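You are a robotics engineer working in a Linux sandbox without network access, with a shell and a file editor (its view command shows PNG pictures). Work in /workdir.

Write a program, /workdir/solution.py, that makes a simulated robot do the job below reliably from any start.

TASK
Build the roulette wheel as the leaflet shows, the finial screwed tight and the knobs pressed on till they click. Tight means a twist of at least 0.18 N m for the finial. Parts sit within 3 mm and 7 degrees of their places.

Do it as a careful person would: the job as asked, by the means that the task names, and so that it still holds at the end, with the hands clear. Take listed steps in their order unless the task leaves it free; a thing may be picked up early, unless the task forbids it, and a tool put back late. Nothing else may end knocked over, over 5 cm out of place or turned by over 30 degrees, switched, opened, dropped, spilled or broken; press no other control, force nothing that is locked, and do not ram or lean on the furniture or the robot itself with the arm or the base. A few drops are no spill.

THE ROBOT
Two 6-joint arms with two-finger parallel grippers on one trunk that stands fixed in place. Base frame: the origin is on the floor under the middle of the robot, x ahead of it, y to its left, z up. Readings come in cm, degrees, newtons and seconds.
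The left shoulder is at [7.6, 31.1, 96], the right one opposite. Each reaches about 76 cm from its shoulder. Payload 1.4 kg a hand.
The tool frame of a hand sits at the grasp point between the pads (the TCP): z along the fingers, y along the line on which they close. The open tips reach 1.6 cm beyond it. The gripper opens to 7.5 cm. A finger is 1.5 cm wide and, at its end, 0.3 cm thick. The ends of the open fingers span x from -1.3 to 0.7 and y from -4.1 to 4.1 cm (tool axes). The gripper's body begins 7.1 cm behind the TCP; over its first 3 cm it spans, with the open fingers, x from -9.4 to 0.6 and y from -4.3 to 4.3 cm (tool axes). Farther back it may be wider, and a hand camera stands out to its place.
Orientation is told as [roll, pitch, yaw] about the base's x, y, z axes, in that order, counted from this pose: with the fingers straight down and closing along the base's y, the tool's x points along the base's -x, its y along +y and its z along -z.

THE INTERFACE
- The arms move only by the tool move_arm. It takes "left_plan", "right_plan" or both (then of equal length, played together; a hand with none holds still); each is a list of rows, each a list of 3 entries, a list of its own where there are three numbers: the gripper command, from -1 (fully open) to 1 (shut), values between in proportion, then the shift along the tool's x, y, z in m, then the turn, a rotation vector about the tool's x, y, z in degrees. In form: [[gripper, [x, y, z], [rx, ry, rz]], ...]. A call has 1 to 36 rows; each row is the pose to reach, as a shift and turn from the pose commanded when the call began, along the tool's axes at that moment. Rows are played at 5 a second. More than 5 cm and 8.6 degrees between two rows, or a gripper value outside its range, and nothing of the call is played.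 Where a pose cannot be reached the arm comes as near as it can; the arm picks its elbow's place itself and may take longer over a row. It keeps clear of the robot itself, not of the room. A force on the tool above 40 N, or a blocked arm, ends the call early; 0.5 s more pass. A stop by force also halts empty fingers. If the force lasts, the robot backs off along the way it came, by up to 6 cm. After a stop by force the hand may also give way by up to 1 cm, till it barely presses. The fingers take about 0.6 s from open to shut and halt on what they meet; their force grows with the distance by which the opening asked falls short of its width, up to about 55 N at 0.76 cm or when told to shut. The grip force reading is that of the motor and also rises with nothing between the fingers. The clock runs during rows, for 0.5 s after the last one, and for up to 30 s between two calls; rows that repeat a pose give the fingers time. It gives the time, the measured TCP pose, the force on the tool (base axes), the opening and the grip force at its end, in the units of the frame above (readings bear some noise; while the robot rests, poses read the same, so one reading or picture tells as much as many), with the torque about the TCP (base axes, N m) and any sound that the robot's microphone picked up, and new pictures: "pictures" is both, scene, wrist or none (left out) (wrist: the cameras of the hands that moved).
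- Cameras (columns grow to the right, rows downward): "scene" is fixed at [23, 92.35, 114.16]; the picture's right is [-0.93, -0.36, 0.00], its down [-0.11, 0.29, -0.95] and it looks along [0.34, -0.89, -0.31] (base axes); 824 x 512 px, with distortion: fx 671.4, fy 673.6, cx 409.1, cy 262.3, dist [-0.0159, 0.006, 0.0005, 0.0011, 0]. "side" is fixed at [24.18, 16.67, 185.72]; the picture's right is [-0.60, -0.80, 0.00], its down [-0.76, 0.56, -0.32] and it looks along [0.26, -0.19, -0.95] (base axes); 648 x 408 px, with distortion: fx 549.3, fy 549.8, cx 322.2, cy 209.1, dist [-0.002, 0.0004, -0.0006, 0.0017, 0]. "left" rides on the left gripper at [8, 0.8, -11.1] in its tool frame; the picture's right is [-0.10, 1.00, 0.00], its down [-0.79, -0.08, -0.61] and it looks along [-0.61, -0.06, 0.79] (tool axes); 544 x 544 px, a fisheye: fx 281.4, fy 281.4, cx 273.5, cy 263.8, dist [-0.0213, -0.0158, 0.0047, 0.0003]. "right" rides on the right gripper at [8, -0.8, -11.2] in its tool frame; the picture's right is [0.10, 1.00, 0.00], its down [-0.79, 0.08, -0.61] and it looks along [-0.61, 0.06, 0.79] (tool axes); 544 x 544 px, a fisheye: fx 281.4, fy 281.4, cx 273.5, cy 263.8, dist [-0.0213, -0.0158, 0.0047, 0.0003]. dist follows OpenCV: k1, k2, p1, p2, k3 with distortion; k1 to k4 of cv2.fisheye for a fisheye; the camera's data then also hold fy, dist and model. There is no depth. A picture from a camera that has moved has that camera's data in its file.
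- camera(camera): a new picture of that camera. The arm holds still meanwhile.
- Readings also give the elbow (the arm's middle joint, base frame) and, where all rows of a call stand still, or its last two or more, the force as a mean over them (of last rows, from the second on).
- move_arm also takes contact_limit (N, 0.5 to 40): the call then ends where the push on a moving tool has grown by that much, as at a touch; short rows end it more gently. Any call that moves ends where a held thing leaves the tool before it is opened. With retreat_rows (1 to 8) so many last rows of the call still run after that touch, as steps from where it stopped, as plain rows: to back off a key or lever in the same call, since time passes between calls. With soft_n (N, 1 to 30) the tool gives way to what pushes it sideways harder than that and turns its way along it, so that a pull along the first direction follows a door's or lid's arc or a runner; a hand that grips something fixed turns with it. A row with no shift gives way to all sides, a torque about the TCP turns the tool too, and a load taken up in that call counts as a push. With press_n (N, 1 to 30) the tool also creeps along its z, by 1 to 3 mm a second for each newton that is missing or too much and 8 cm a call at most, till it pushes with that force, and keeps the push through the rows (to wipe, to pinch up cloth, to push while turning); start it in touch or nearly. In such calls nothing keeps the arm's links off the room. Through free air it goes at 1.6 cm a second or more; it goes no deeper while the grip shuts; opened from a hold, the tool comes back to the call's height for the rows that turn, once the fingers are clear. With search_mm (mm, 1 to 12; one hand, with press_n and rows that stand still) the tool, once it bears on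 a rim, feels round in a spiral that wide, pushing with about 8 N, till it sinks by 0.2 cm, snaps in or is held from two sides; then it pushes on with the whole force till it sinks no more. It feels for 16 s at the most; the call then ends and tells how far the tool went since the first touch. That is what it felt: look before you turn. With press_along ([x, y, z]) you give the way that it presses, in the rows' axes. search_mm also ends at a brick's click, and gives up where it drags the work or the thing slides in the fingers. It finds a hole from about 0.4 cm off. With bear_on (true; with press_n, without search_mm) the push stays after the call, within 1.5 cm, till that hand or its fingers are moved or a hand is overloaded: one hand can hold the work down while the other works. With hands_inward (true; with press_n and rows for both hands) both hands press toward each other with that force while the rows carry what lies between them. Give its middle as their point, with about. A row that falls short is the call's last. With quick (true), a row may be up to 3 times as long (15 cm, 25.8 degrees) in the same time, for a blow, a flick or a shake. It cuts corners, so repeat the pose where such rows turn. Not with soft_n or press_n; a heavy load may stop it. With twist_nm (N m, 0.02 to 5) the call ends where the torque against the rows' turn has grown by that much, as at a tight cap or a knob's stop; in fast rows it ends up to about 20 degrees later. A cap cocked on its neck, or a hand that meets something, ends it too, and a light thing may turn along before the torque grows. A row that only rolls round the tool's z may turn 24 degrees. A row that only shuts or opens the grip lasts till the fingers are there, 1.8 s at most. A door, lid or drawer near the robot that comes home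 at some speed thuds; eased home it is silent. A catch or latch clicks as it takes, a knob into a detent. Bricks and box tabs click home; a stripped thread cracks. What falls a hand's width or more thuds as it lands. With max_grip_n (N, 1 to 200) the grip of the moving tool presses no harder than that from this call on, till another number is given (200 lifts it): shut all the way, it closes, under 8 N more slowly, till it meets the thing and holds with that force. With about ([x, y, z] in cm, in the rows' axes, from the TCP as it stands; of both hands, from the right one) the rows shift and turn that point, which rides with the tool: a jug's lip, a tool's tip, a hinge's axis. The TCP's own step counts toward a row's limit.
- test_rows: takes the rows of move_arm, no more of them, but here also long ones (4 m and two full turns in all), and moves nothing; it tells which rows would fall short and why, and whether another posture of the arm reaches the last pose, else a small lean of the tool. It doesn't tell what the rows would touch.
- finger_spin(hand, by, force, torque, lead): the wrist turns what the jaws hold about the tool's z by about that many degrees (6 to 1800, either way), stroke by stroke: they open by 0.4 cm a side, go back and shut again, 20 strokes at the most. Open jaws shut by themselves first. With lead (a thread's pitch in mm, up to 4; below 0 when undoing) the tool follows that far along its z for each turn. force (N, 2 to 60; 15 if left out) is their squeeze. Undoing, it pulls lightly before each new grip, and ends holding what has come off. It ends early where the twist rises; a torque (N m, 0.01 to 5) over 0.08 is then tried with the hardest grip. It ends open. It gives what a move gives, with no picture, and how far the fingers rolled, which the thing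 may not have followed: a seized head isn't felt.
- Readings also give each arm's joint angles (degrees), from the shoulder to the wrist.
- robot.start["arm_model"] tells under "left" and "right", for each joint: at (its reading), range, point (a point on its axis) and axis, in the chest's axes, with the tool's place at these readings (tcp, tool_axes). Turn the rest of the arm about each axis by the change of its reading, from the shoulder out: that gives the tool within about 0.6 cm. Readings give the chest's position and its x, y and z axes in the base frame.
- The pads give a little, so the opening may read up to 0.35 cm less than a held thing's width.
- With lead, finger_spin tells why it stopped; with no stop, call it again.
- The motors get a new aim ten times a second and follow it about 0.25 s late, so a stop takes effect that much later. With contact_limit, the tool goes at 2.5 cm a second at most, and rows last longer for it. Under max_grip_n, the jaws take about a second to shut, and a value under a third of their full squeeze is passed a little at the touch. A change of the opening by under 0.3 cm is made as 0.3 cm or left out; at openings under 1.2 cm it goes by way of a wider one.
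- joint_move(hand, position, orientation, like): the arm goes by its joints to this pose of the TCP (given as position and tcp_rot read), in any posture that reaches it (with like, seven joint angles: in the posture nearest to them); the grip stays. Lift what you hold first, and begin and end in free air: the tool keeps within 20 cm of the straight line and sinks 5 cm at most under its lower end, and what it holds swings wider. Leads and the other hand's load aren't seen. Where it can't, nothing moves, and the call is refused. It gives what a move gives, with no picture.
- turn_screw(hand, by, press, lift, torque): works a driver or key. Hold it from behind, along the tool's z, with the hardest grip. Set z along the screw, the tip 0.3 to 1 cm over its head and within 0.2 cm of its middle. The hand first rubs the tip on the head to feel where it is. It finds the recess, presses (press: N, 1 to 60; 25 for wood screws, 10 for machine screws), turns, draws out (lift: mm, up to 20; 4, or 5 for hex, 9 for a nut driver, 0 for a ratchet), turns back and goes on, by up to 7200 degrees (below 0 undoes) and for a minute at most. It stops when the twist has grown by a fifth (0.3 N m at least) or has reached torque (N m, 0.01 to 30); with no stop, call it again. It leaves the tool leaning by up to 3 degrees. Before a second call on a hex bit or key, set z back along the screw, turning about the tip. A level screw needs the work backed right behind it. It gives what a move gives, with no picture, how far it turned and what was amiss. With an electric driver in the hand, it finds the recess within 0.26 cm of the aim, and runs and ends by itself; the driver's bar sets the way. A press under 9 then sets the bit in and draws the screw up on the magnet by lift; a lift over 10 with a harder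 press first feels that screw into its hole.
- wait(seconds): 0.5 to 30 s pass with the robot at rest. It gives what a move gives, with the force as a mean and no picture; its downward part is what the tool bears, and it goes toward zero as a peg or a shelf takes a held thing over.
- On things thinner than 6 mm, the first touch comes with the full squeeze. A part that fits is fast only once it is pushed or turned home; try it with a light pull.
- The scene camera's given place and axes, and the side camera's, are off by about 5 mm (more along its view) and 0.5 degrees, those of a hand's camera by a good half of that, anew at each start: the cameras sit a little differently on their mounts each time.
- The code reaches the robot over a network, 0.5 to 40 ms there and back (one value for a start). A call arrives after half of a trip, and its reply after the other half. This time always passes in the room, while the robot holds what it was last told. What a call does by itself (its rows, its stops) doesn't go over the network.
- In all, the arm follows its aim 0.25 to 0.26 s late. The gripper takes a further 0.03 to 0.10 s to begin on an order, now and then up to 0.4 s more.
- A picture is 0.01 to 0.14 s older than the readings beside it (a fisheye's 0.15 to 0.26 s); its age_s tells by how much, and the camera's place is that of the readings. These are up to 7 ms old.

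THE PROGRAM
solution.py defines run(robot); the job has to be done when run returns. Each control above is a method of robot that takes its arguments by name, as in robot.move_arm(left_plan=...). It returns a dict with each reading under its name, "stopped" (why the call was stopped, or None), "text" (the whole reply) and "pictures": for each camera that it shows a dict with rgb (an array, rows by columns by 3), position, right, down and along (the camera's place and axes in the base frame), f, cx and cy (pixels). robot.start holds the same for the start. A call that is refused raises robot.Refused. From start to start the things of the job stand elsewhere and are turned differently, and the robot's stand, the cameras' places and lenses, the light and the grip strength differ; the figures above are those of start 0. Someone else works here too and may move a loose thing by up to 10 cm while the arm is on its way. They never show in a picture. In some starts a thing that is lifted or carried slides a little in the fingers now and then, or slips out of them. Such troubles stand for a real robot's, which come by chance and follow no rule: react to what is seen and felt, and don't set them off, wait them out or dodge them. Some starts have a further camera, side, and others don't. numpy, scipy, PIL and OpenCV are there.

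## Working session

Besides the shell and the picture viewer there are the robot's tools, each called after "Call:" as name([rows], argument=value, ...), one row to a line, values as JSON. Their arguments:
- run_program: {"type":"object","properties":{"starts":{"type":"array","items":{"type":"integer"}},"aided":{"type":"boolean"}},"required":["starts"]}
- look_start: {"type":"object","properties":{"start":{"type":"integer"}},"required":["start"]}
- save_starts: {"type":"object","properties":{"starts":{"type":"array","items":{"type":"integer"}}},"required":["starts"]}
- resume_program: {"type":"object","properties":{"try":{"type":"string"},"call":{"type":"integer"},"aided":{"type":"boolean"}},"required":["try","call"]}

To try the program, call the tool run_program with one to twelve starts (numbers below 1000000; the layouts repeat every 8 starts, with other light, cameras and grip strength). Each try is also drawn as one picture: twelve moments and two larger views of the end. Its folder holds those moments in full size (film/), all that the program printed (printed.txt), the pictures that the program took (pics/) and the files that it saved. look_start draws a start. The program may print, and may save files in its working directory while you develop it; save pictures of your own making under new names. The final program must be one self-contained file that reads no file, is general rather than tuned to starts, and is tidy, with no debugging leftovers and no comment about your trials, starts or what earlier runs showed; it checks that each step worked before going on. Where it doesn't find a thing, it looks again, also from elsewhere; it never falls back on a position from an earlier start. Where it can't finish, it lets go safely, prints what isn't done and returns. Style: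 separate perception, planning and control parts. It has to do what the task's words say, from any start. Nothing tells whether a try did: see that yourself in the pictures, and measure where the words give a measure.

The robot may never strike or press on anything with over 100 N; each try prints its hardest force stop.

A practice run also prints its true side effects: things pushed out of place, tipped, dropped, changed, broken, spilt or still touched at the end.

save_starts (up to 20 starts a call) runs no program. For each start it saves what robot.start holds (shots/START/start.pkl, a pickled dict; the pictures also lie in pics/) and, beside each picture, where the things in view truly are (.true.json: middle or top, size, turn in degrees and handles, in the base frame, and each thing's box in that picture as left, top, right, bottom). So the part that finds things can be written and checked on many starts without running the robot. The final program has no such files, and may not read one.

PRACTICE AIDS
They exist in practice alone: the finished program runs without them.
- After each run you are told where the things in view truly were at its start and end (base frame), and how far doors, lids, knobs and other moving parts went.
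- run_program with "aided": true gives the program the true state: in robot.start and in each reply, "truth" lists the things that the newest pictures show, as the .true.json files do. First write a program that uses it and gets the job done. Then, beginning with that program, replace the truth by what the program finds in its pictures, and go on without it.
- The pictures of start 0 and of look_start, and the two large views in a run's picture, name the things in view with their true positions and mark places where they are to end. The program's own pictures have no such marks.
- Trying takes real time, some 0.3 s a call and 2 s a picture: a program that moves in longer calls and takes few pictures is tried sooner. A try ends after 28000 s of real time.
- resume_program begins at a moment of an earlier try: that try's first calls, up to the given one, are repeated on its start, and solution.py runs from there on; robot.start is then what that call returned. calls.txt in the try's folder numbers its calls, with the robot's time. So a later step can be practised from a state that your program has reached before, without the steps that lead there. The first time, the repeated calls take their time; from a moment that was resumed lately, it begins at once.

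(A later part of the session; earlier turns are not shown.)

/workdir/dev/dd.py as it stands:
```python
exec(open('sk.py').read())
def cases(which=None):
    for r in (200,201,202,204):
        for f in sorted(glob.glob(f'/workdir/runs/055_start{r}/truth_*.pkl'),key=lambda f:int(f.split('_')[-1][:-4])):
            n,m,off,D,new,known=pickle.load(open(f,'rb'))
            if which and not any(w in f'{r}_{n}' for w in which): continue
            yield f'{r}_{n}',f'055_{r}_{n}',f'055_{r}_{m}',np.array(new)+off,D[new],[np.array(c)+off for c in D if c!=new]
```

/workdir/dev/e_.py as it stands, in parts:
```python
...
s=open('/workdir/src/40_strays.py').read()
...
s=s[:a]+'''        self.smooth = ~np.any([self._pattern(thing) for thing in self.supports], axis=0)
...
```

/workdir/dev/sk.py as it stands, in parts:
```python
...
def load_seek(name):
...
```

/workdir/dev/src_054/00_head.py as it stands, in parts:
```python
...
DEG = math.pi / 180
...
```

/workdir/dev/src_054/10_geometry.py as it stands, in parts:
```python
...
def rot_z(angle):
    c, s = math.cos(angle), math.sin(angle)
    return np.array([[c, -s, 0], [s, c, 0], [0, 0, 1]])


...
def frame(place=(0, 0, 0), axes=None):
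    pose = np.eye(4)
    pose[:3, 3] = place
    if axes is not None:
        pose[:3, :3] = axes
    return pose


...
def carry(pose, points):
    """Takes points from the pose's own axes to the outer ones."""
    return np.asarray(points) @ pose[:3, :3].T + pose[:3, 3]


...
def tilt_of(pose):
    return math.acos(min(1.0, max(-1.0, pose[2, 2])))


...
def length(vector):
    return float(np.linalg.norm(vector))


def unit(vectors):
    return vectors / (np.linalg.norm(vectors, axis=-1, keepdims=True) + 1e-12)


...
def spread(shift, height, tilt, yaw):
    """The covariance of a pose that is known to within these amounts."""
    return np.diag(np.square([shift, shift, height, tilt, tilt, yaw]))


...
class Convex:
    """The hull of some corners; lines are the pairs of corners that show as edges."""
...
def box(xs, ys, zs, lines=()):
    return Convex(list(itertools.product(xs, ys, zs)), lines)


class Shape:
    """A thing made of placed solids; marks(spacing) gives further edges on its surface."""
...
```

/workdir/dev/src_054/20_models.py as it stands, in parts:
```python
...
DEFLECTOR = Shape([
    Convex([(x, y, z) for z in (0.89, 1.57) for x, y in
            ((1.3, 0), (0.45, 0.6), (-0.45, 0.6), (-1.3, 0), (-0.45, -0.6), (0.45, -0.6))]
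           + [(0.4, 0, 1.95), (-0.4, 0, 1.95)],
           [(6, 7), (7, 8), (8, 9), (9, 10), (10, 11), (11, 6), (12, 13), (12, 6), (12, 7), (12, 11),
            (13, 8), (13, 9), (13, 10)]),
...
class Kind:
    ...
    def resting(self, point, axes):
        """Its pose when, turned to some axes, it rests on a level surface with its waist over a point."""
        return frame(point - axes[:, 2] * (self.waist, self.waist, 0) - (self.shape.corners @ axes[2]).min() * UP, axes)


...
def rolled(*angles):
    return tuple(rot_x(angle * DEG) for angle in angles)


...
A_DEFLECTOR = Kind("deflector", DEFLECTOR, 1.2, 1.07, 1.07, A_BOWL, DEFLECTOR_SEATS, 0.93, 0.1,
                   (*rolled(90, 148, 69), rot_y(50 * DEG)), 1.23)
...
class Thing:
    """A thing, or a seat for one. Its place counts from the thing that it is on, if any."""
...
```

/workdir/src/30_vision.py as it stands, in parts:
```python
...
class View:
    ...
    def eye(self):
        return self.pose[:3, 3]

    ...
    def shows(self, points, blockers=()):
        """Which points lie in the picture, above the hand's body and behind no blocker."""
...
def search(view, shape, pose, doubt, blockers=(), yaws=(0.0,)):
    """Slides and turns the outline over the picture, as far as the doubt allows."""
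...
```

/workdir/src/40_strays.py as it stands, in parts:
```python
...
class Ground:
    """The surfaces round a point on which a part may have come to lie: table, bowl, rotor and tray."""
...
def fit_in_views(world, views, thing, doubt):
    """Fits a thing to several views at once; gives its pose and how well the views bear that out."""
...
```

```bash
cd /workdir; cat src/37_table.py; cat dev/extra1.py; cat dev/sk.py; cat dev/t11.py
```

```text
# ---- what lies on the table ----------------------------------------------------------

def cloth_round(views, bowl):
    """The table top, as it looks round the bowl."""
    ring = carry(bowl, np.vstack([ring_edge(radius, 0, 1)[:, :3] for radius in (17, 19, 21)]))
    hues = np.vstack([sample(view.hues(), view.project(ring)[None])[0][view.shows(ring, [(BOWL, bowl, 1.0)]), :2]
                      for view in views])
    some = hues[::1 + len(hues) // 600]
    near = np.linalg.norm(hues[:, None] - some, axis=2) < 0.08
    return Cloth(hues[near[:, near.sum(axis=0).argmax()]].mean(axis=0), bowl[2, 3])


def silhouette(view, shape, pose):
    """The mask of a shape in a view, and the pixel of the mask's corner."""
    lumps = [view.project(carry(pose, lump)) for lump in shape.lumps]
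    corner = np.floor(np.min([lump.min(axis=0) for lump in lumps], axis=0)).astype(int)
    size = np.ceil(np.max([lump.max(axis=0) for lump in lumps], axis=0)).astype(int) - corner + 1

    def hull(pixels):
        points = cv2.convexHull(np.round((pixels - corner + 0.25) * 32).astype(np.int32))
        return cv2.fillConvexPoly(np.zeros(size[::-1] * 2, np.uint8), points, 1, shift=4)

    mask = np.max([hull(lump) for lump in lumps], axis=0)
    if shape.bore:
        mask -= np.min([mask] + [hull(view.project(carry(pose, end))) for end in shape.bore], axis=0)
    return cv2.resize(mask.astype(np.float32), size, interpolation=cv2.INTER_AREA), corner


def covers(view, shapes, point, table, blockers):
    """Lays the silhouettes of upright shapes, with some play, on what should be bare table and is not.

    Gives for each the area in cm2 that this explains, less the table it would hide, and its share of the silhouette.
    """
    scale = view.focal[0] / length(view.eye - point)
    reach, half = round(0.8 * scale), round(6 * scale)
    origin = np.round(view.project(point)).astype(int) - half
    pixels = origin + np.dstack(np.meshgrid(*[np.arange(2 * half + 1)] * 2))
    ground = view.on_level(pixels[::2, ::2], table.height)
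    plain = table.carries(ground, 0.7)
    plain[plain] = view.shows(ground[plain], blockers)
    plain = np.kron(plain, np.ones((2, 2), np.float32))[:-1, :-1]
    layers = plain * (2 * sample(view.oddness, pixels, cv2.INTER_NEAREST) - 1), plain
    found = []
    for shape in shapes:
        mask, corner = silhouette(view, shape, upright(point))
        size = np.add(mask.shape[::-1], 2 * reach)
        gains, areas = (cv2.matchTemplate(cv2.getRectSubPix(layer, size, corner - origin - reach + (size - 1) / 2),
                                          mask, cv2.TM_CCORR) for layer in layers)
        found.append((gains.max() / scale ** 2, gains.max() / max(areas.flat[gains.argmax()], 0.6 * mask.sum())))
    return found


class TableMap:
    """The table from above, as most views agree on it."""

    PACE, CORNER, SIZE = 0.25, np.array([14.0, -84.0]), (304, 672)

    def __init__(self, views, height, wheel):
        self.height = height
        self.points = self.place(np.dstack(np.meshgrid(*map(np.arange, self.SIZE))))
        total, odd = sum(self._votes(view, as_blockers(wheel, 0.5)) for view in views)
        self.seen = total > 0
        self.odd = np.where(self.seen, np.clip(3 * odd / (total + 1e-12) - 1.3, 0, 1), 0.5)
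        self.bare = self.odd < 0.4
        wide = cv2.morphologyEx(self.bare.astype(np.uint8), cv2.MORPH_OPEN, disc(2.5 / self.PACE))
        bowl = self.under(BOWL, wheel[0].pose, 2)
        _, labels = cv2.connectedComponents(cv2.medianBlur((self.bare | bowl).astype(np.uint8), 3))
        wide[labels != labels[bowl].max()] = 0
        if wide.sum() * self.PACE ** 2 < 300:
            raise Trouble("the table is nowhere to be seen")
        top = cv2.fillConvexPoly(np.zeros_like(wide), cv2.convexHull(cv2.findNonZero(wide)), 1)
        self.top, self.inland = top > 0, cv2.distanceTransform(top, cv2.DIST_L2, 3) * self.PACE

    def place(self, cells):
        level = self.CORNER + self.PACE * np.asarray(cells)
        return np.concatenate([level, np.full_like(level[..., :1], self.height)], axis=-1)

    def _votes(self, view, blockers):
        """How much a view counts for each cell, the more the steeper it looks, and how much of that says not bare."""
        points = self.points + 0.5 * UP
        coarse = points[2::4, 2::4]
        far = np.linalg.norm(coarse - view.eye, axis=2)
        seen = far < 68
        seen[seen] = view.shows(coarse[seen], blockers)
        weights = cv2.resize(seen * ((view.eye[2] - self.height) / far) ** 4, self.SIZE, interpolation=cv2.INTER_NEAREST)
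        return np.array([weights, weights * sample(view.oddness, view.project(points), cv2.INTER_LINEAR)])

    def under(self, shape, pose, margin):
        """The cells below a shape."""
        mask = np.zeros(self.SIZE[::-1], np.uint8)
        for lump in shape.lumps:
            cells = (carry(pose, lump)[:, :2] - self.CORNER) / self.PACE
            cv2.fillConvexPoly(mask, cv2.convexHull(np.round(cells).astype(np.int32)), 1)
        return cv2.dilate(mask, disc(margin / self.PACE)) > 0

    def best_fit(self, shape, yaws, taken):
        """Where the footprint of a large shape fits best; gives the pose and how well, up to 1."""
        signs = np.where(taken, 0, 2 * self.odd - 1).astype(np.float32)
        middle, half = self.points[100, 100], round((shape.extent + 3) / self.PACE)
        best = (None, -np.inf)
        for yaw in yaws:
            inner, edge, outer = (self.under(shape, upright(middle, yaw), margin)[100 - half:101 + half, 100 - half:101 + half]
                                  for margin in (0, 0.5, 1.75))
            kernel = inner / inner.sum() - (outer & ~edge) / (outer & ~edge).sum()
            fit = np.where(self.top, cv2.filter2D(signs, -1, kernel.astype(np.float32)) / 2, -1)
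            at = np.unravel_index(fit.argmax(), fit.shape)
            if fit[at] > best[1]:
                best = (upright(self.points[at], yaw), float(fit[at]))
        return best

    def spots(self, taken):
        """The middles of small patches that have bare table round them, the most marked first."""
        known = self.seen & ~taken
        marked = cv2.GaussianBlur(np.where(known, self.odd, 0).astype(np.float32), (0, 0), 0.6 / self.PACE)
        ring = disc(3.5 / self.PACE) - np.pad(disc(2.5 / self.PACE), round(1 / self.PACE))
        bare, total = (cv2.filter2D(cells.astype(np.float32), -1, ring) for cells in (known & self.bare, known))
        peaks = (marked >= cv2.dilate(marked, disc(1.3 / self.PACE))) & (marked > 0.3) & (bare > 0.55 * total + 10)
        peaks &= (cv2.dilate(self.top.astype(np.uint8), disc(1 / self.PACE)) > 0) & (self.points[..., 0] > 15.4)
        return self.points[peaks][np.argsort(-marked[peaks])]

    def screens(self, taken, centre):
        """Large things other than the parts, such as the leaflet, as tall shapes that lean away from a centre."""
        odd = cv2.morphologyEx((self.top & ~self.bare & ~taken).astype(np.uint8), cv2.MORPH_OPEN, disc(3 / self.PACE))
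        count, labels = cv2.connectedComponents(odd)
        found = []
        for label in range(1, count):
            if (self.seen & (labels == label)).sum() * self.PACE ** 2 > 40:
                foot = self.place(cv2.convexHull(cv2.findNonZero((labels == label).astype(np.uint8)))[:, 0])
                middle = foot.mean(axis=0)
                lean = 7 * direction(heading(middle - centre)) + 26 * UP
                found.append(Thing(Kind("screen", Shape([Convex(np.vstack([foot, foot + lean]) - middle)])), frame(middle)))
        return found

    def carries(self, points, margin=0.0):
        """Which points lie over the table top, and some way from its edge."""
        cells = np.round((points[..., :2] - self.CORNER) / self.PACE).astype(int)
        inside = np.clip(cells, 0, np.subtract(self.SIZE, 1))
        return (self.inland[inside[..., 1], inside[..., 0]] > margin) & (cells == inside).all(axis=-1)


def disc(radius):
    return cv2.getStructuringElement(cv2.MORPH_ELLIPSE, (2 * round(radius) + 1,) * 2)


def as_blockers(things, margin=0.2):
    return [(thing.kind.shape, thing.pose, margin) for thing in things]


def best_views(views, point, blockers, count):
    """The nearest views that show all round a point."""
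    round_about = point + np.array([[1.5, 0, 0], [-1.5, 0, 0], [0, 1.5, 0], [0, -1.5, 0], [0, 0, 3]])
    clear = [view for view in views if view.shows(round_about, blockers).sum() >= 4]
    return sorted(clear, key=lambda view: length(view.eye - point))[:count]


def placed(kind, pose, views, blockers):
    """A thing near an upright pose, placed as the views that show it best agree."""
    doubt = spread(0.5, 0.15, 0.3 * DEG, 3 * DEG)
    matches = [locate(view, kind.shape, pose, doubt, blockers) for view in best_views(views, pose[:3, 3], blockers, 4)]
    steps = [step_between(pose, match.pose) for match in matches if match.score > 0.7]
    step = np.median(steps, axis=0) if steps else np.zeros(6)
    return Thing(kind, upright(pose[:3, 3] + step[:3] * (1, 1, 0), yaw_of(pose) + step[5]))


def find_things(table, views, wheel, wanted):
    """What stands on the mapped table besides the wheel: the tray, the wanted kinds of parts, and screens."""
    found = []

    def taken():
        return np.any([table.under(thing.kind.shape, thing.pose, 0.8) for thing in wheel[:1] + found], axis=0)

    for kind, yaws in ((A_ROTOR, [0]), (A_TRAY, range(0, 180, 6)), (A_CROSS, range(0, 90, 6))):
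        if kind in wanted or kind is A_TRAY:
            pose, fit = table.best_fit(kind.shape, np.multiply(yaws, DEG), taken())
            note("large", kind.name, fit, pose[:2, 3])
            if fit > 0.62:
                found.append(placed(kind, pose, views, as_blockers(wheel + found)))
    found += table.screens(taken(), wheel[0].point)
    blockers, small = as_blockers(wheel + found), [kind for kind in wanted if kind in SMALL_KINDS]
    shapes, spots, fits, sure = [kind.shape for kind in SMALL_KINDS] + [OVERSIZE], [], [], []
    for spot in table.spots(taken()):
        best = best_views(views, spot, blockers, 4)
        if best and all(length(spot - other) > 2.2 for other in spots):
            gains, shares = np.mean([covers(view, shapes, spot, table, blockers) for view in best], axis=0).T
            note("spot", spot[:2], len(best), gains, shares)
            if shares[gains.argmax()] > 0.35 and shares[-1] < 0.45:
                spots.append(spot)
                sure.append(len(best) > 1)
                fits.append([max(gains[k], 0) / gains.max() + 0.5 * shares[k] + 0.25 * min(len(best), 3)
                             for k in map(SMALL_KINDS.index, small)])
    named = dict(zip(*linear_sum_assignment(np.reshape(fits, (len(spots), len(small))), maximize=True)))
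    return found + [placed(small[named[k]], upright(spot), views, blockers) if k in named
                    else Thing(A_STRANGER, upright(spot)) for k, spot in enumerate(spots) if k in named or sure[k]]
MORE=14
PLANS={2:{'deflector':[0.5,None,0.1,None,0.7,None,0.85]},
 4:{'deflector':[0.35,None,0.7,None,0.93,None,0.55]},
 0:{'deflector':[0.8,None,0.25,None,0.6]},
 1:{'bearing':[0.5,0.9],'turret':[0.4],'knob':[0.4]},
 3:{'bearing':[0.8],'turret':[0.85],'finial':[0.4],'knob':[0.85]},
 5:{'rotor':[0.3],'cross':[0.35],'finial':[0.85],'knob':[0.3,None,0.7]}}
drops(PLANS.get(int(os.getcwd().split('start')[-1])%8,{}) if 'runs/' in os.getcwd() else {})
exec(open('lib.py').read())
def load_seek(name):
    r,n=name.split('_')[-2:]; run=([x for x in name.split('_')[:-2]] or ['045'])[0]
    class U(pickle.Unpickler):
        def persistent_load(s,k): return globals()[k]
    W,V,p,k=U(open(f'/workdir/runs/{run}_start{r}/seek_{n}.pkl','rb')).load()
    for v in V:
        if isinstance(v.cloth,np.ndarray): v.cloth=Cloth(v.cloth,W.height)
    T=W.table; T.inland=cv2.distanceTransform(T.top.astype(np.uint8),cv2.DIST_L2,3)*T.PACE; T.points=T.place(np.dstack(np.meshgrid(*map(np.arange,T.SIZE))))
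    return W,V,p,k
exec(open('lib.py').read())
class FA: pass
rng=np.random.default_rng(1)
for r in ['038_start104','038_start105','038_start106']:
    M,shots,B=load_survey(r); W=World(); W.bowl=Thing(A_BOWL,B); W.height=B[2,3]; W.things=[W.bowl]; n=note; note=lambda *a,**k:0; W.take_stock(shots)
    A=[FA(),FA()]
    for a,m,o,s in zip(A,M,A[::-1],SIDES): a.model=m; a.other=o; a.side=s; a.grip=None
    tray=[t for t in W.things if t.kind is A_TRAY][0]
    for k,f,where in ((A_DEFLECTOR,0,0),(A_DEFLECTOR,0,1),(A_DEFLECTOR,1,0),(A_DEFLECTOR,3,1),(A_KNOB,0,1),(A_TURRET,0,1),(A_FINIAL,0,1)):
        d=unit(tray.point-W.bowl.point)
        p=W.bowl.point+(d*19 if where==0 else d*4+1.1*UP)
        th=Thing(k,k.resting(p,rot_z(rng.uniform(0,6.3))@k.falls[f])); W.things.append(th); out=[]
        for leg in range(3):
            t=time.time(); c=plan_righting(W,A,th)
            if not c.take: out.append('NONE %.0fs'%(time.time()-t)); break
            out.append('%s l%.0f>%.0f c%.1f %s %.0fs'%(c.take.arm.side[0],hand_lean(c.take.pose)/DEG,hand_lean(c.put.pose)/DEG,c.cost,c.put.thing.point[:2].round(),time.time()-t))
            if not c.put.thing.fallen: break
            W.things.remove(th); th=c.put.thing; W.things.append(th)
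        W.things.remove(th); print(r[-3:],k.name,f,where,out,flush=True)
```

```bash
cd /workdir/dev; cat > t34.py <<'EOF'
exec(open('dd.py').read())
note=lambda *a,**k:0
def allfits(world, views, kind, spot):
    doubt, fits = spread(0.5, 0.2, 6 * DEG, 8 * DEG), []
    blockers = world.blockers(Thing(kind, frame(spot)))
    for axes in (np.eye(3), *kind.falls):
        poses = [kind.resting(spot, rot_z(yaw * DEG) @ axes) for yaw in range(0, 360, 15)]
        poses.sort(key=lambda pose: -sum(search(view, kind.shape, pose, doubt, blockers).score for view in views))
        fits += [fit_in_views(world, views, Thing(kind, pose), doubt) for pose in poses[:4]]
    return sorted(fits,key=lambda f:-f[1])
rows=[]
for name,a,b,q,t,others in cases(sys.argv[1:]):
    W,V,p,k=load_seek(b); g=Ground(W,q); s=g.points[68,68]; t0=time.time()
    F=allfits(W,V,k,s); c=lambda P:carry(P,[0,0,0.97])
    print(name,'tilt',t['tilt'],'z %.1f'%(q[2]-W.height),'ground %.1f'%(s[2]-W.height),'elev',[int(np.degrees(np.arcsin(unit(v.eye-q)[2]))) for v in V],' | '.join('%.2f t%.0f d%.1f'%(sc,tilt_of(P)/DEG,length(c(P)-q)) for P,sc in F[:4]),'%.0fs'%(time.time()-t0),flush=True)
EOF
timeout 550 python t34.py
```

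```text
200_132 tilt 90 z 0.6 ground 0.0 elev [48, 21, 28] 0.92 t91 d0.5 | 0.92 t90 d0.4 | 0.90 t87 d0.5 | 0.79 t152 d0.5 2s
200_177 tilt 0 z 1.0 ground 0.0 elev [51, 22, 28] 0.97 t1 d0.4 | 0.97 t1 d0.4 | 0.97 t1 d0.4 | 0.97 t1 d0.4 2s
200_249 tilt 0 z 2.6 ground 1.3 elev [51, 40, 35] 0.93 t2 d0.9 | 0.93 t2 d0.9 | 0.93 t2 d0.9 | 0.93 t2 d0.9 2s
200_303 tilt 90 z 0.6 ground 0.0 elev [50, 33, 16] 0.90 t91 d0.4 | 0.89 t90 d0.4 | 0.84 t159 d0.5 | 0.83 t85 d1.3 2s
200_348 tilt 90 z 2.2 ground 1.3 elev [52, 38, 36] 0.76 t102 d1.3 | 0.75 t96 d1.4 | 0.74 t156 d0.8 | 0.71 t153 d1.1 2s
200_393 tilt 90 z 0.6 ground 0.0 elev [52, 37, 22] 0.92 t93 d0.5 | 0.88 t89 d0.5 | 0.84 t93 d0.4 | 0.83 t94 d0.4 2s
201_124 tilt 0 z 1.0 ground 0.0 elev [47, 23, 16] 0.88 t157 d0.7 | 0.88 t0 d0.5 | 0.87 t0 d0.5 | 0.87 t0 d0.5 2s
201_170 tilt 48 z 2.6 ground 1.0 elev [51, 36, 65] 0.90 t2 d2.5 | 0.90 t2 d2.5 | 0.83 t50 d0.3 | 0.78 t145 d1.1 3s
201_238 tilt 0 z 6.7 ground 5.4 elev [48, 36, 39] 0.86 t1 d0.3 | 0.86 t1 d0.3 | 0.81 t162 d0.9 | 0.77 t152 d1.1 3s
201_280 tilt 0 z 2.0 ground 1.2 elev [52, 35, 41] 0.89 t2 d0.4 | 0.88 t2 d0.4 | 0.87 t3 d0.4 | 0.87 t151 d0.5 2s
201_328 tilt 90 z 1.6 ground 0.8 elev [41, 30, 29] 0.87 t98 d0.2 | 0.87 t88 d0.9 | 0.84 t81 d0.8 | 0.82 t160 d0.3 3s
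201_374 tilt 0 z 2.6 ground 1.1 elev [53, 26, 23] 0.96 t154 d1.1 | 0.86 t1 d0.6 | 0.86 t1 d0.6 | 0.86 t1 d0.6 3s
202_129 tilt 90 z 0.6 ground 0.0 elev [42, 41, 51] 0.93 t149 d0.2 | 0.91 t147 d0.2 | 0.90 t55 d1.1 | 0.90 t55 d0.9 2s
202_174 tilt 0 z 2.2 ground 1.4 elev [40, 32, 29] 0.94 t1 d1.1 | 0.93 t1 d1.1 | 0.93 t0 d1.1 | 0.93 t0 d1.1 3s
202_242 tilt 25 z 2.0 ground 2.2 elev [44, 31, 28] 0.83 t91 d1.5 | 0.81 t147 d1.3 | 0.76 t93 d1.4 | 0.76 t83 d1.3 3s
202_287 tilt 150 z 0.8 ground 0.0 elev [50, 40, 32] 0.99 t153 d0.7 | 0.95 t98 d0.6 | 0.93 t101 d0.6 | 0.93 t151 d0.5 2s
202_332 tilt 26 z 2.0 ground 2.2 elev [45, 31, 27] 0.81 t150 d1.5 | 0.80 t20 d1.0 | 0.78 t89 d1.3 | 0.77 t18 d1.0 4s
202_377 tilt 68 z 4.3 ground 3.8 elev [42, 30, 83] 0.87 t68 d0.5 | 0.87 t68 d0.5 | 0.85 t149 d0.9 | 0.83 t131 d0.7 4s
204_133 tilt 90 z 0.6 ground 0.0 elev [38, 33, 36] 0.91 t96 d0.4 | 0.88 t98 d0.2 | 0.82 t154 d0.4 | 0.78 t63 d1.1 3s
204_171 tilt 90 z 2.2 ground 1.3 elev [41, 39, 21] 0.93 t85 d0.8 | 0.93 t85 d0.8 | 0.84 t146 d0.3 | 0.77 t154 d0.6 3s
204_237 tilt 0 z 2.6 ground 1.4 elev [50, 33, 23] 0.93 t2 d0.3 | 0.93 t2 d0.3 | 0.93 t2 d0.3 | 0.93 t2 d0.3 2s
204_282 tilt 48 z 1.0 ground 0.0 elev [54, 24, 31] 0.88 t50 d0.2 | 0.87 t51 d0.2 | 0.85 t54 d0.1 | 0.83 t143 d0.4 2s
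204_328 tilt 0 z 1.0 ground 0.0 elev [50, 37, 34] 0.94 t1 d0.4 | 0.94 t1 d0.4 | 0.94 t1 d0.4 | 0.94 t1 d0.4 3s
204_374 tilt 0 z 1.0 ground 0.0 elev [40, 22, 41] 0.93 t1 d0.3 | 0.93 t1 d0.3 | 0.93 t1 d0.3 | 0.93 t1 d0.3 1s/workdir/src/30_vision.py:147: RuntimeWarning: Mean of empty slice.
  self.share = seen.mean()
numpy/_core/_methods.py:144: RuntimeWarning: invalid value encountered in scalar divide
  ret = ret.dtype.type(ret / rcount)
```

```bash
cd /workdir/dev; cat t31.py; cat mont.py; python t31.py 200_132 200_348 201_124 201_170 201_374 202_129 202_242 202_287 2>&1 | tail -3
```

```text
exec(open('dd.py').read())
ims=[]
for name,a,b,q,t,others in cases(sys.argv[1:]):
    W,V,p,k=load_seek(b)
    for v in (V+V)[:3]:
        im=crop(v,q,3.2,200); cv2.putText(im,'%s t%d %.0f'%(name,t['tilt'],length(v.eye-q)),(2,12),0,.4,(255,255,255)); ims.append(im)
mont(ims,9)
import cv2,numpy as np,sys
def mont(ims,cols,out='/workdir/m1.png'):
    h=max(i.shape[0] for i in ims); w=max(i.shape[1] for i in ims)
    ims=[cv2.copyMakeBorder(i,0,h-i.shape[0],0,w-i.shape[1],cv2.BORDER_CONSTANT) for i in ims]
    while len(ims)%cols: ims.append(np.zeros_like(ims[0]))
    cv2.imwrite(out,np.vstack([np.hstack(ims[k:k+cols]) for k in range(0,len(ims),cols)]))
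```

View /workdir/m1.png

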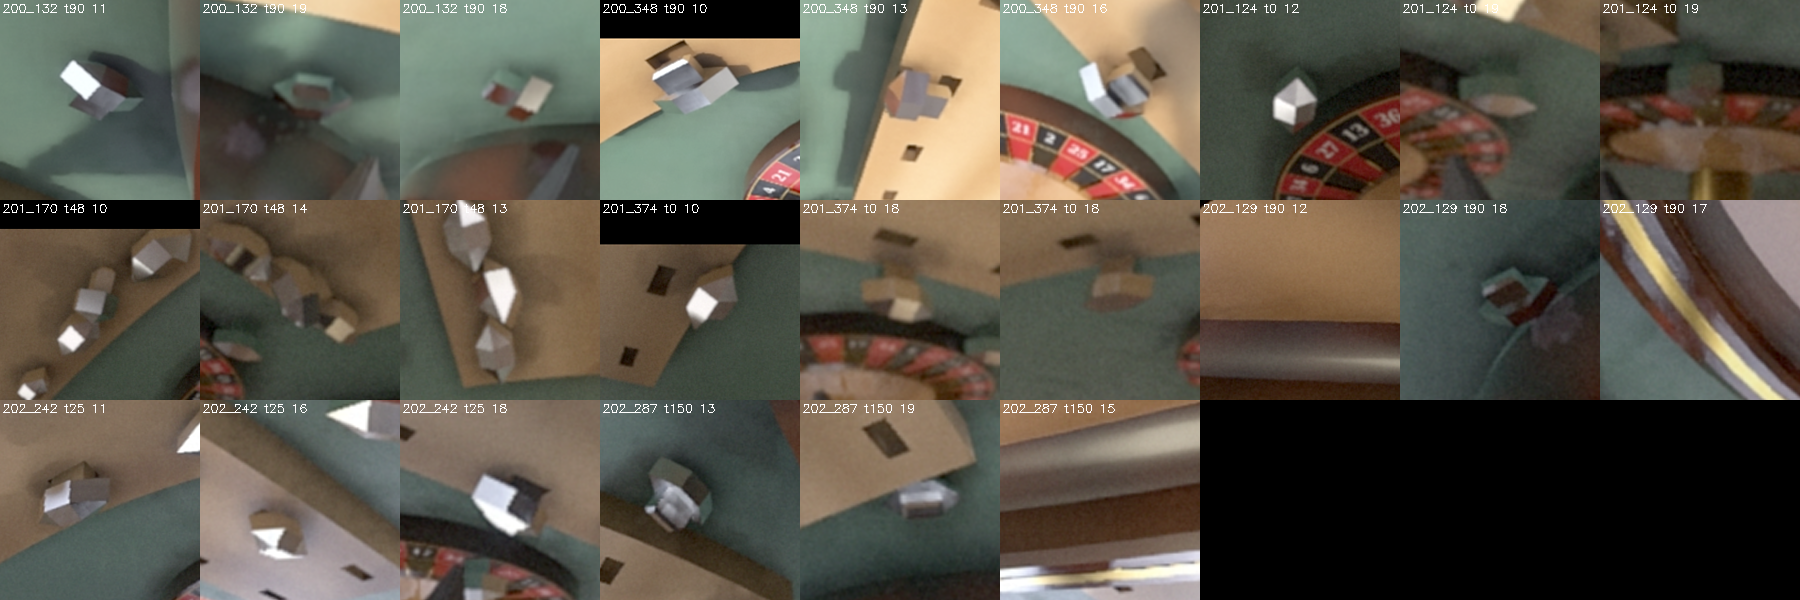

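```bash
cd /workdir/dev; cat > t34.py <<'EOF'
exec(open('dd.py').read())
note=lambda *a,**k:0
body=DEFLECTOR.solids[0][0]
L=list(body.lines)+[(k,(k+1)%6) for k in range(6)]+[(k,k+6) for k in range(6)]
FULL=Shape([Convex(body.corners,L),box((-0.55, 0.55), (-0.25, 0.25), (0, 0.9),[(0,2),(2,6),(6,4),(4,0),(0,1),(2,3),(4,5),(6,7)])])
A_DEFLECTOR.shape=FULL
def allfits(world, views, kind, spot):
    doubt, fits = spread(0.5, 0.3, 6 * DEG, 8 * DEG), []
    blockers = world.blockers(Thing(kind, frame(spot)))
    for axes in (np.eye(3), *kind.falls,*rolled(25)):
        poses = [kind.resting(spot, rot_z(yaw * DEG) @ axes) for yaw in range(0, 360, 15)]
        poses.sort(key=lambda pose: -sum(search(view, kind.shape, pose, doubt, blockers).score for view in views))
        fits += [fit_in_views(world, views, Thing(kind, pose), doubt) for pose in poses[:4]]
    return sorted(fits,key=lambda f:-f[1])
rows=[]
for name,a,b,q,t,others in cases(sys.argv[1:]):
    W,V,p,k=load_seek(b); g=Ground(W,q); s=g.points[68,68]; t0=time.time()
    V0=load_seek(a)[1]; bl=W.blockers(Thing(k,frame(s)))
    V=[v for v in V+V0 if v.shows(q[None],bl)[0] and unit(v.eye-q)[2]>0.55 and length(v.eye-q)<30]; V=sorted(V,key=lambda v:length(v.eye-q))[:4]
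    if not V: print(name,'no views'); continue
    F=allfits(W,V,k,s); c=lambda P:carry(P,[0,0,0.97])
    print(name,'tilt',t['tilt'],'z %.1f'%(q[2]-W.height),'gr %.1f'%(s[2]-W.height),['%d/%d'%(np.degrees(np.arcsin(unit(v.eye-q)[2])),length(v.eye-q)) for v in V],' | '.join('%.2f t%.0f d%.1f'%(sc,tilt_of(P)/DEG,length(c(P)-q)) for P,sc in F[:4]),'%.0fs'%(time.time()-t0),flush=True)
EOF
timeout 550 python t34.py
```

```text
200_132 tilt 90 z 0.6 gr 0.0 ['48/11', '76/14', '64/16', '59/20'] 0.83 t90 d0.3 | 0.82 t91 d0.3 | 0.82 t90 d0.3 | 0.82 t91 d0.3 6s
200_177 tilt 0 z 1.0 gr 0.0 ['74/14', '51/14', '66/15', '65/15'] 0.89 t1 d0.3 | 0.89 t2 d0.3 | 0.89 t1 d0.3 | 0.89 t1 d0.3 7s
200_249 tilt 0 z 2.6 gr 1.3 ['51/9', '40/13', '35/16', '75/16'] 0.85 t1 d0.7 | 0.85 t1 d0.7 | 0.85 t1 d0.7 | 0.84 t1 d0.7 5s
200_303 tilt 90 z 0.6 gr 0.0 ['50/11', '66/15', '64/16', '33/16'] 0.82 t90 d0.4 | 0.81 t91 d0.4 | 0.64 t90 d0.8 | 0.64 t90 d0.8 7s
200_348 tilt 90 z 2.2 gr 1.3 ['52/9', '38/12', '55/15', '36/15'] 0.82 t89 d0.6 | 0.82 t90 d0.6 | 0.81 t89 d0.6 | 0.67 t93 d0.3 5s
200_393 tilt 90 z 0.6 gr 0.0 ['52/9', '37/13'] 0.80 t88 d0.5 | 0.80 t88 d0.5 | 0.80 t89 d0.5 | 0.79 t88 d0.5 2s
201_124 tilt 0 z 1.0 gr 0.0 ['47/11', '52/18', '48/19', '45/20'] 0.84 t0 d0.2 | 0.84 t0 d0.2 | 0.83 t1 d0.2 | 0.83 t1 d0.2 5s
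201_170 tilt 48 z 2.6 gr 1.0 ['51/9', '65/13', '36/13', '62/14'] 0.80 t49 d0.4 | 0.80 t49 d0.4 | 0.80 t49 d0.4 | 0.67 t64 d2.1 8s
201_238 tilt 0 z 6.7 gr 5.4 ['48/10', '64/12', '55/14', '36/14'] 0.83 t2 d0.2 | 0.83 t2 d0.2 | 0.82 t4 d0.2 | 0.67 t57 d0.3 6s
201_280 tilt 0 z 2.0 gr 1.2 ['52/9', '41/12', '35/13', '64/15'] 0.84 t1 d0.4 | 0.84 t1 d0.4 | 0.84 t1 d0.4 | 0.84 t2 d0.4 6s
201_328 tilt 90 z 1.6 gr 0.8 ['41/13', '66/14', '59/15', '54/20'] 0.79 t89 d0.2 | 0.79 t89 d0.2 | 0.78 t89 d0.3 | 0.73 t86 d0.5 5s
201_374 tilt 0 z 2.6 gr 1.1 ['53/9', '48/16', '49/17', '43/18'] 0.82 t2 d0.6 | 0.82 t2 d0.6 | 0.82 t1 d0.6 | 0.82 t2 d0.6 5s
202_129 tilt 90 z 0.6 gr 0.0 ['41/17', '74/25'] 0.88 t94 d0.7 | 0.88 t94 d0.7 | 0.78 t73 d0.6 | 0.76 t87 d0.7 3s
202_174 tilt 0 z 2.2 gr 1.4 ['40/13', '67/17', '74/21', '61/21'] 0.88 t4 d1.2 | 0.87 t0 d1.2 | 0.87 t0 d1.2 | 0.87 t0 d1.2 5s
202_242 no views
202_287 tilt 150 z 0.8 gr 0.0 ['50/13', '40/19', '76/21', '74/21'] 0.86 t149 d0.8 | 0.75 t147 d1.0 | 0.72 t11 d0.9 | 0.72 t11 d0.9 5s
202_332 no views
202_377 tilt 68 z 4.3 gr 3.8 ['42/11', '74/17', '72/17', '83/18'] 0.86 t67 d0.5 | 0.86 t66 d0.5 | 0.86 t66 d0.5 | 0.84 t71 d0.5 5s
204_133 tilt 90 z 0.6 gr 0.0 ['38/12', '36/13', '33/18', '50/19'] 0.86 t87 d0.3 | 0.86 t87 d0.3 | 0.86 t87 d0.3 | 0.77 t80 d0.2 5s
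204_171 tilt 90 z 2.2 gr 1.3 ['41/11', '44/18', '39/19', '41/19'] 0.85 t93 d0.5 | 0.85 t93 d0.5 | 0.71 t92 d0.8 | 0.68 t153 d0.4 5s
204_237 tilt 0 z 2.6 gr 1.4 ['50/10', '33/14', '65/14', '63/14'] 0.90 t1 d0.5 | 0.89 t1 d0.5 | 0.89 t1 d0.5 | 0.89 t1 d0.5 6s
204_282 tilt 48 z 1.0 gr 0.0 ['54/11', '59/16', '64/16', '54/18'] 0.85 t50 d0.1 | 0.85 t50 d0.1 | 0.68 t49 d0.5 | 0.64 t151 d0.8 5s
204_328 tilt 0 z 1.0 gr 0.0 ['50/10', '37/14', '69/15', '34/18'] 0.87 t0 d0.4 | 0.87 t0 d0.4 | 0.87 t0 d0.4 | 0.87 t0 d0.4 5s
204_374 tilt 0 z 1.0 gr 0.0 ['59/16', '73/18', '41/20', '61/22'] 0.89 t4 d0.4 | 0.89 t1 d0.4 | 0.89 t0 d0.4 | 0.88 t1 d0.4 6s
```

```bash
cd /workdir; cat dev/ed.py; grep -n "close_poses\|kind\.shape" src/*.py | cut -c1-170; cat src/85_turner.py
```

```text
def sub(p,a,b):
    import glob
    p=glob.glob('/workdir/src/'+p+'*')[0]; s=open(p).read(); assert s.count(a)==1,(p,s.count(a),a); open(p,'w').write(s.replace(a,b))
src/20_models.py:163:        return carry(self.pose, self.kind.shape.corners)[:, 2].min()
src/37_table.py:146:    return [(thing.kind.shape, thing.pose, margin) for thing in things]
src/37_table.py:159:    matches = [locate(view, kind.shape, pose, doubt, blockers) for view in best_views(views, pose[:3, 3], blockers, 4)]
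src/37_table.py:170:        return np.any([table.under(thing.kind.shape, thing.pose, 0.8) for thing in wheel[:1] + found], axis=0)
src/37_table.py:174:            pose, fit = table.best_fit(kind.shape, np.multiply(yaws, DEG), taken())
src/37_table.py:180:    shapes, spots, fits, sure = [kind.shape for kind in SMALL_KINDS] + [OVERSIZE], [], [], []
src/39_world.py:54:                and length(other.point - thing.point) < other.kind.shape.extent + thing.kind.shape.extent + 8]
src/39_world.py:57:        return [(other.kind.shape, other.pose, -0.05 if other is thing.on else 0.03) for other in near]
src/39_world.py:88:        return locate(view, self.thing.kind.shape, self.pose, self.doubt, blockers, yaws)
src/39_world.py:93:        if Outline(view, self.thing.kind.shape, self.pose, blockers).share < 0.15:
src/39_world.py:118:        expected, axes, shape = view.hand @ self.taken, view.hand[:3, :3], self.kind.shape
src/40_strays.py:15:            inside = thing.kind.shape.distance(localise(thing.pose, self.points) * (1, 1, 0) + level * UP) <= 0
src/40_strays.py:33:        blockers = [(thing.kind.shape, thing.pose, 0.2 if thing in self.supports else 0.4) for thing in known]
src/40_strays.py:79:    matches = [locate(view, thing.kind.shape, tracker.pose, spread(0.15, 0.1, DEG, DEG), world.blockers(thing))
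src/40_strays.py:100:        poses.sort(key=lambda pose: -sum(search(view, kind.shape, pose, doubt, blockers).score for view in views))
src/50_space.py:66:        self.obstacles = [(thing.kind.shape, thing.pose, -0.08 if working_on and thing.root is working_on.root else margin)
src/50_space.py:83:        load = carry(pose @ grip.pose, grip.kind.shape.corners) if grip else np.zeros((0, 3))
src/52_grasps.py:157:    table, kind, radius = world.table, part.kind, part.kind.shape.corners[:, :2].max() + 1.5
src/52_grasps.py:158:    bare = table.top & (table.bare | table.under(BOWL, world.bowl.pose, 2) | table.under(kind.shape, part.pose, 3))
src/52_grasps.py:161:    room = np.min([thing.kind.shape.distance(localise(thing.pose, points + 0.5 * UP))
src/53_wheel.py:58:    rooms = [thing.kind.shape.distance(localise(thing.pose, ways + 0.5 * UP)) - 15.2 - (3 if thing.kind.width else 2)
src/55_views.py:57:def close_poses(space, thing, count):
src/55_views.py:60:    corners = carry(thing.pose, thing.kind.shape.corners)
src/60_arm.py:159:        load = (self.grip.kind.shape, self.grip.pose) if self.grip else None
src/75_seeker.py:17:        return self.views(thing.point, lambda space: close_poses(space, thing, 3))
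src/80_fitter.py:16:            shot.load = (arm.grip.kind.shape, arm.grip.pose)
src/80_fitter.py:30:            for pose in close_poses(Space(self.world, arm), part, 2):
src/80_fitter.py:188:        match = locate(view, part.kind.shape, expected, spread(0.1, 0.3, 3 * DEG, 3 * DEG), self.world.blockers(part))
src/85_turner.py:134:        for pose in close_poses(Space(self.world, arm), cross, 4):
class Turner:
    """Turns the finial, the rotor by it, and the bowl by its rim."""

    def __init__(self, cell, fitter):
        self.cell, self.world, self.fitter = cell, cell.world, fitter
        self.idle_twist, self.tries = 0.0, 0

    def surround(self, arm, finial, yaw, lean, tipped=np.eye(4)):
        """Brings the open hand round the finial; gives a function from the hand's yaw to its pose there."""
        tracker = Tracker(self.world, finial, spread(0.4, 0.3, 0.8 * DEG, 1 * DEG), tipped @ finial.pose)

        def hand(yaw):
            return frame(tracker.pose[:3, 3], tipped[:3, :3]) @ grasp_pose(A_FINIAL, np.eye(4), yaw, lean)

        space = Space(self.world, arm)
        self.cell.travel(arm, space.highest(hand(yaw), 4.5))
        arm.opening = A_FINIAL.opening + 0.4
        for rise in (4, 1.6, 0):
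            arm.settle(space.highest(hand(yaw), rise), 0.12 + 0.1 * rise, 0.15 + 0.1 * rise)
            if not tracker.update(arm.shoot().view()):
                raise Missing(finial)
        return hand, tracker

    @staticmethod
    def grip_finial(arm):
        arm.set_grip(0)
        if abs(arm.gap - A_FINIAL.gap) > 0.3:
            raise Trouble("the fingers have missed the finial")

    def run_down(self, finial):
        """Screws the finial down stroke by stroke, until it must be seated and the rotor turns with it."""
        stroke = plan_stroke(self.world, self.cell.arms, finial, 130 * DEG)
        arm, ends, twists = stroke.arm, [], []
        note("stroke", arm.side, stroke.lean / DEG, stroke.first / DEG, stroke.last / DEG)
        self.cell.park(arm.other)
        hand, tracker = self.surround(arm, finial, stroke.last, stroke.lean)
        for yaw in (stroke.last, stroke.first):
            arm.follow([hand(between) for between in np.linspace(hand_yaw(arm.hand), yaw, 30)], 2)
            arm.settle(hand(yaw))
            tracker.doubt = tracker.doubt + spread(0.12, 0.04, 0.3 * DEG, 0.1 * DEG)
            tracker.update(arm.shoot().view())
            ends.append(np.r_[yaw, tracker.pose[:3, 3]])
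        finial.found_at(tracker.pose)
        steps = np.linspace(ends[1], ends[0], 2 + int(stroke.span / (7.5 * DEG)))
        start = finial.place[2, 3]

        def aims(rows, push=0.0):
            height = finial.place[2, 3] - start - push
            return [arm.aim_for(grasp_pose(A_FINIAL, frame(row[1:] + height * UP), row[0], stroke.lean)) for row in rows]

        turns = (start - FINIAL_TIGHT) / THREAD_PITCH + 1.3
        for _ in range(math.ceil(turns * 2 * math.pi / stroke.span)):
            self.grip_finial(arm)
            arm.play(aims([*steps, steps[-1]], push=0.3))
            twists.append(arm.twist)
            note("stroke", arm.twist, arm.gap, step_between(hand(stroke.last), arm.hand) / np.repeat([1, DEG], 3))
            lowest = max(FINIAL_TIGHT, finial.place[2, 3] - THREAD_PITCH * stroke.span / (2 * math.pi))
            finial.place = raised(finial.place, lowest - finial.place[2, 3])
            arm.play(aims(steps[-1:]))
            arm.set_grip(A_FINIAL.opening)
            arm.play(aims([*steps[::-1], steps[0]]))
        self.idle_twist = max(0.0, float(np.median(twists)))
        self.cell.rise(arm, 4)

    def tighten(self, finial):
        """Tightens the finial while the other hand holds the rotor down on the bowl."""
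        stroke = plan_stroke(self.world, self.cell.arms, finial, 100 * DEG)
        brakes, self.tries = plan_brakes(self.world, stroke, finial), self.tries + 1
        if not brakes:
            raise Trouble("the other hand cannot hold the rotor")
        brake = brakes[3 * (self.tries - 1) % len(brakes)]
        worker, helper, rotor = stroke.arm, stroke.arm.other, finial.on
        self.cell.go(helper, raised(brake.pose, 3), 0)
        seen = Tracker(self.world, rotor, spread(0.6, 0.3, 0.4 * DEG, 1 * DEG))
        if not seen.update(helper.shoot().view()):
            raise Missing(rotor)
        shift = seen.pose[:3, 3] - rotor.point
        pose, point, tipped = shifted(brake.pose, shift), brake.point + shift, rotor_tipped(rotor, brake.point)
        helper.settle(raised(pose, 0.7), 0.2, 0.3)
        forces = np.linspace(0, min(brake.strength, 14), 5)
        for force in forces[1:]:
            helper.press(raised(pose, -0.4), -force * UP, point)
        note("braking", forces[-1], step_between(pose, helper.hand) / np.repeat([1, DEG], 3))
        try:
            self.world.finial_tight = self.twist_home(finial, brake.stroke, tipped)
            self.cell.rise(worker, 4)
            self.cell.park(worker)
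        finally:
            for force in forces[2::-1]:
                helper.press(pose, -force * UP, point)
        self.cell.rise(helper, 3)
        if not self.world.finial_tight:
            raise Trouble("the finial does not come tight")

    def twist_home(self, finial, stroke, tipped):
        """Turns in small steps until the twist is well above what is asked; gives False if it never is."""
        arm, yaws = stroke.arm, np.arange(stroke.first, stroke.last - 0.01, -5 * DEG)
        hand, _ = self.surround(arm, finial, stroke.first, stroke.lean, tipped)
        for earlier_strokes in range(5):
            arm.settle(hand(stroke.first))
            self.grip_finial(arm)
            twists = [0.0]
            for yaw in yaws[1:]:
                arm.play([arm.aim_for(hand(yaw))] * 3)
                twists.append(arm.twist - self.idle_twist)
                if ample := np.mean(twists[-3:]) > 0.29 or twists[-1] > 0.42:
                    break
            note("twists", self.idle_twist, np.array(twists))
            arm.relax()
            arm.set_grip(A_FINIAL.opening + 0.4)
            if ample or (earlier_strokes and np.median(twists[-7:]) > 0.21):
                return True
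            arm.follow([hand(back) for back in yaws[::-1]], 2)
        return False

    def spin(self, finial, angle):
        """Spins the rotor clockwise by its tight finial."""
        stroke = plan_stroke(self.world, self.cell.arms, finial, angle)
        arm, cross = stroke.arm, self.world.fitted(A_CROSS)[0]
        note("spin", arm.side, angle / DEG, stroke.span / DEG, stroke.lean / DEG)
        self.cell.park(arm.other)
        hand, _ = self.surround(arm, finial, stroke.first, stroke.lean)
        self.grip_finial(arm)
        arm.follow([hand(yaw) for yaw in np.linspace(stroke.first, stroke.last, 30)], 2)
        arm.set_grip(A_FINIAL.opening)
        cross.place = swung(cross.place, cross.place[:3, 3], -stroke.span)
        self.cell.rise(arm, 4)

    def find_cross(self):
        """Sees how the cross, with the knobs that it has so far, is turned."""
        cross, shape = self.world.fitted(A_CROSS)[0], cross_with_knobs(self.world.filled(A_KNOB))
        arm = min(self.cell.arms, key=lambda arm: length(cross.point - arm.model.base))
        doubt, blockers = spread(0.4, 0.3, 0.5 * DEG, 30 * DEG), as_blockers(self.world.fitted(A_FINIAL), 0.05)
        for pose in close_poses(Space(self.world, arm), cross, 4):
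            self.cell.go(arm, pose, OPEN)
            view = arm.shoot().view()
            matches = [locate(view, shape, swung(cross.pose, cross.point, quarter * DEG), doubt, blockers,
                              np.arange(-45, 45, 5) * DEG) for quarter in (0, 90, 180, 270)]
            match = max(matches, key=lambda match: match.score + 0.04 * (match is matches[0]))
            note("cross", np.array([m.score for m in matches]), step_between(cross.pose, match.pose) / np.repeat([1, DEG], 3))
            if match.score > 0.72:
                cross.found_at(match.pose)
                return
        raise Missing(self.world.bowl)

    def shift_bowl(self, shift):
        """Takes the bowl by its rim and slides it."""
        arm, bowl = shift.arm, self.world.bowl
        note("shift", arm.side, shift.bearing / DEG, shift.way, step_between(bowl.pose, shift.goal) / np.repeat([1, DEG], 3))
        tracker = Tracker(self.world, bowl, spread(0.5, 0.3, 0.4 * DEG, 2 * DEG))
        self.cell.go(arm, raised(rim_pose(bowl.pose, shift.bearing, shift.way), 3), RIM_OPENING)
        self.fitter.look(arm, tracker)
        pose = rim_pose(bowl.pose, shift.bearing, shift.way)
        hold = inverse(bowl.pose) @ pose
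        arm.settle(pose, 0.25, 0.25)
        arm.set_grip(0)
        if not 1.5 < arm.gap < 2.5:
            raise Trouble("the fingers have missed the bowl's rim")
        goal = shifted(shift.goal, (bowl.point[2] - shift.goal[2, 3]) * UP)
        arm.follow([place @ hold for place in line_between(bowl.pose, goal, 0.5, 2 * DEG)], 0.8)
        arm.relax()
        arm.set_grip(RIM_OPENING)
        moved = arm.hand @ inverse(hold)
        bowl.place = upright((*moved[:2, 3], self.world.height), yaw_of(moved))
        self.cell.rise(arm, 4)
        self.cell.seek_bowl()
```

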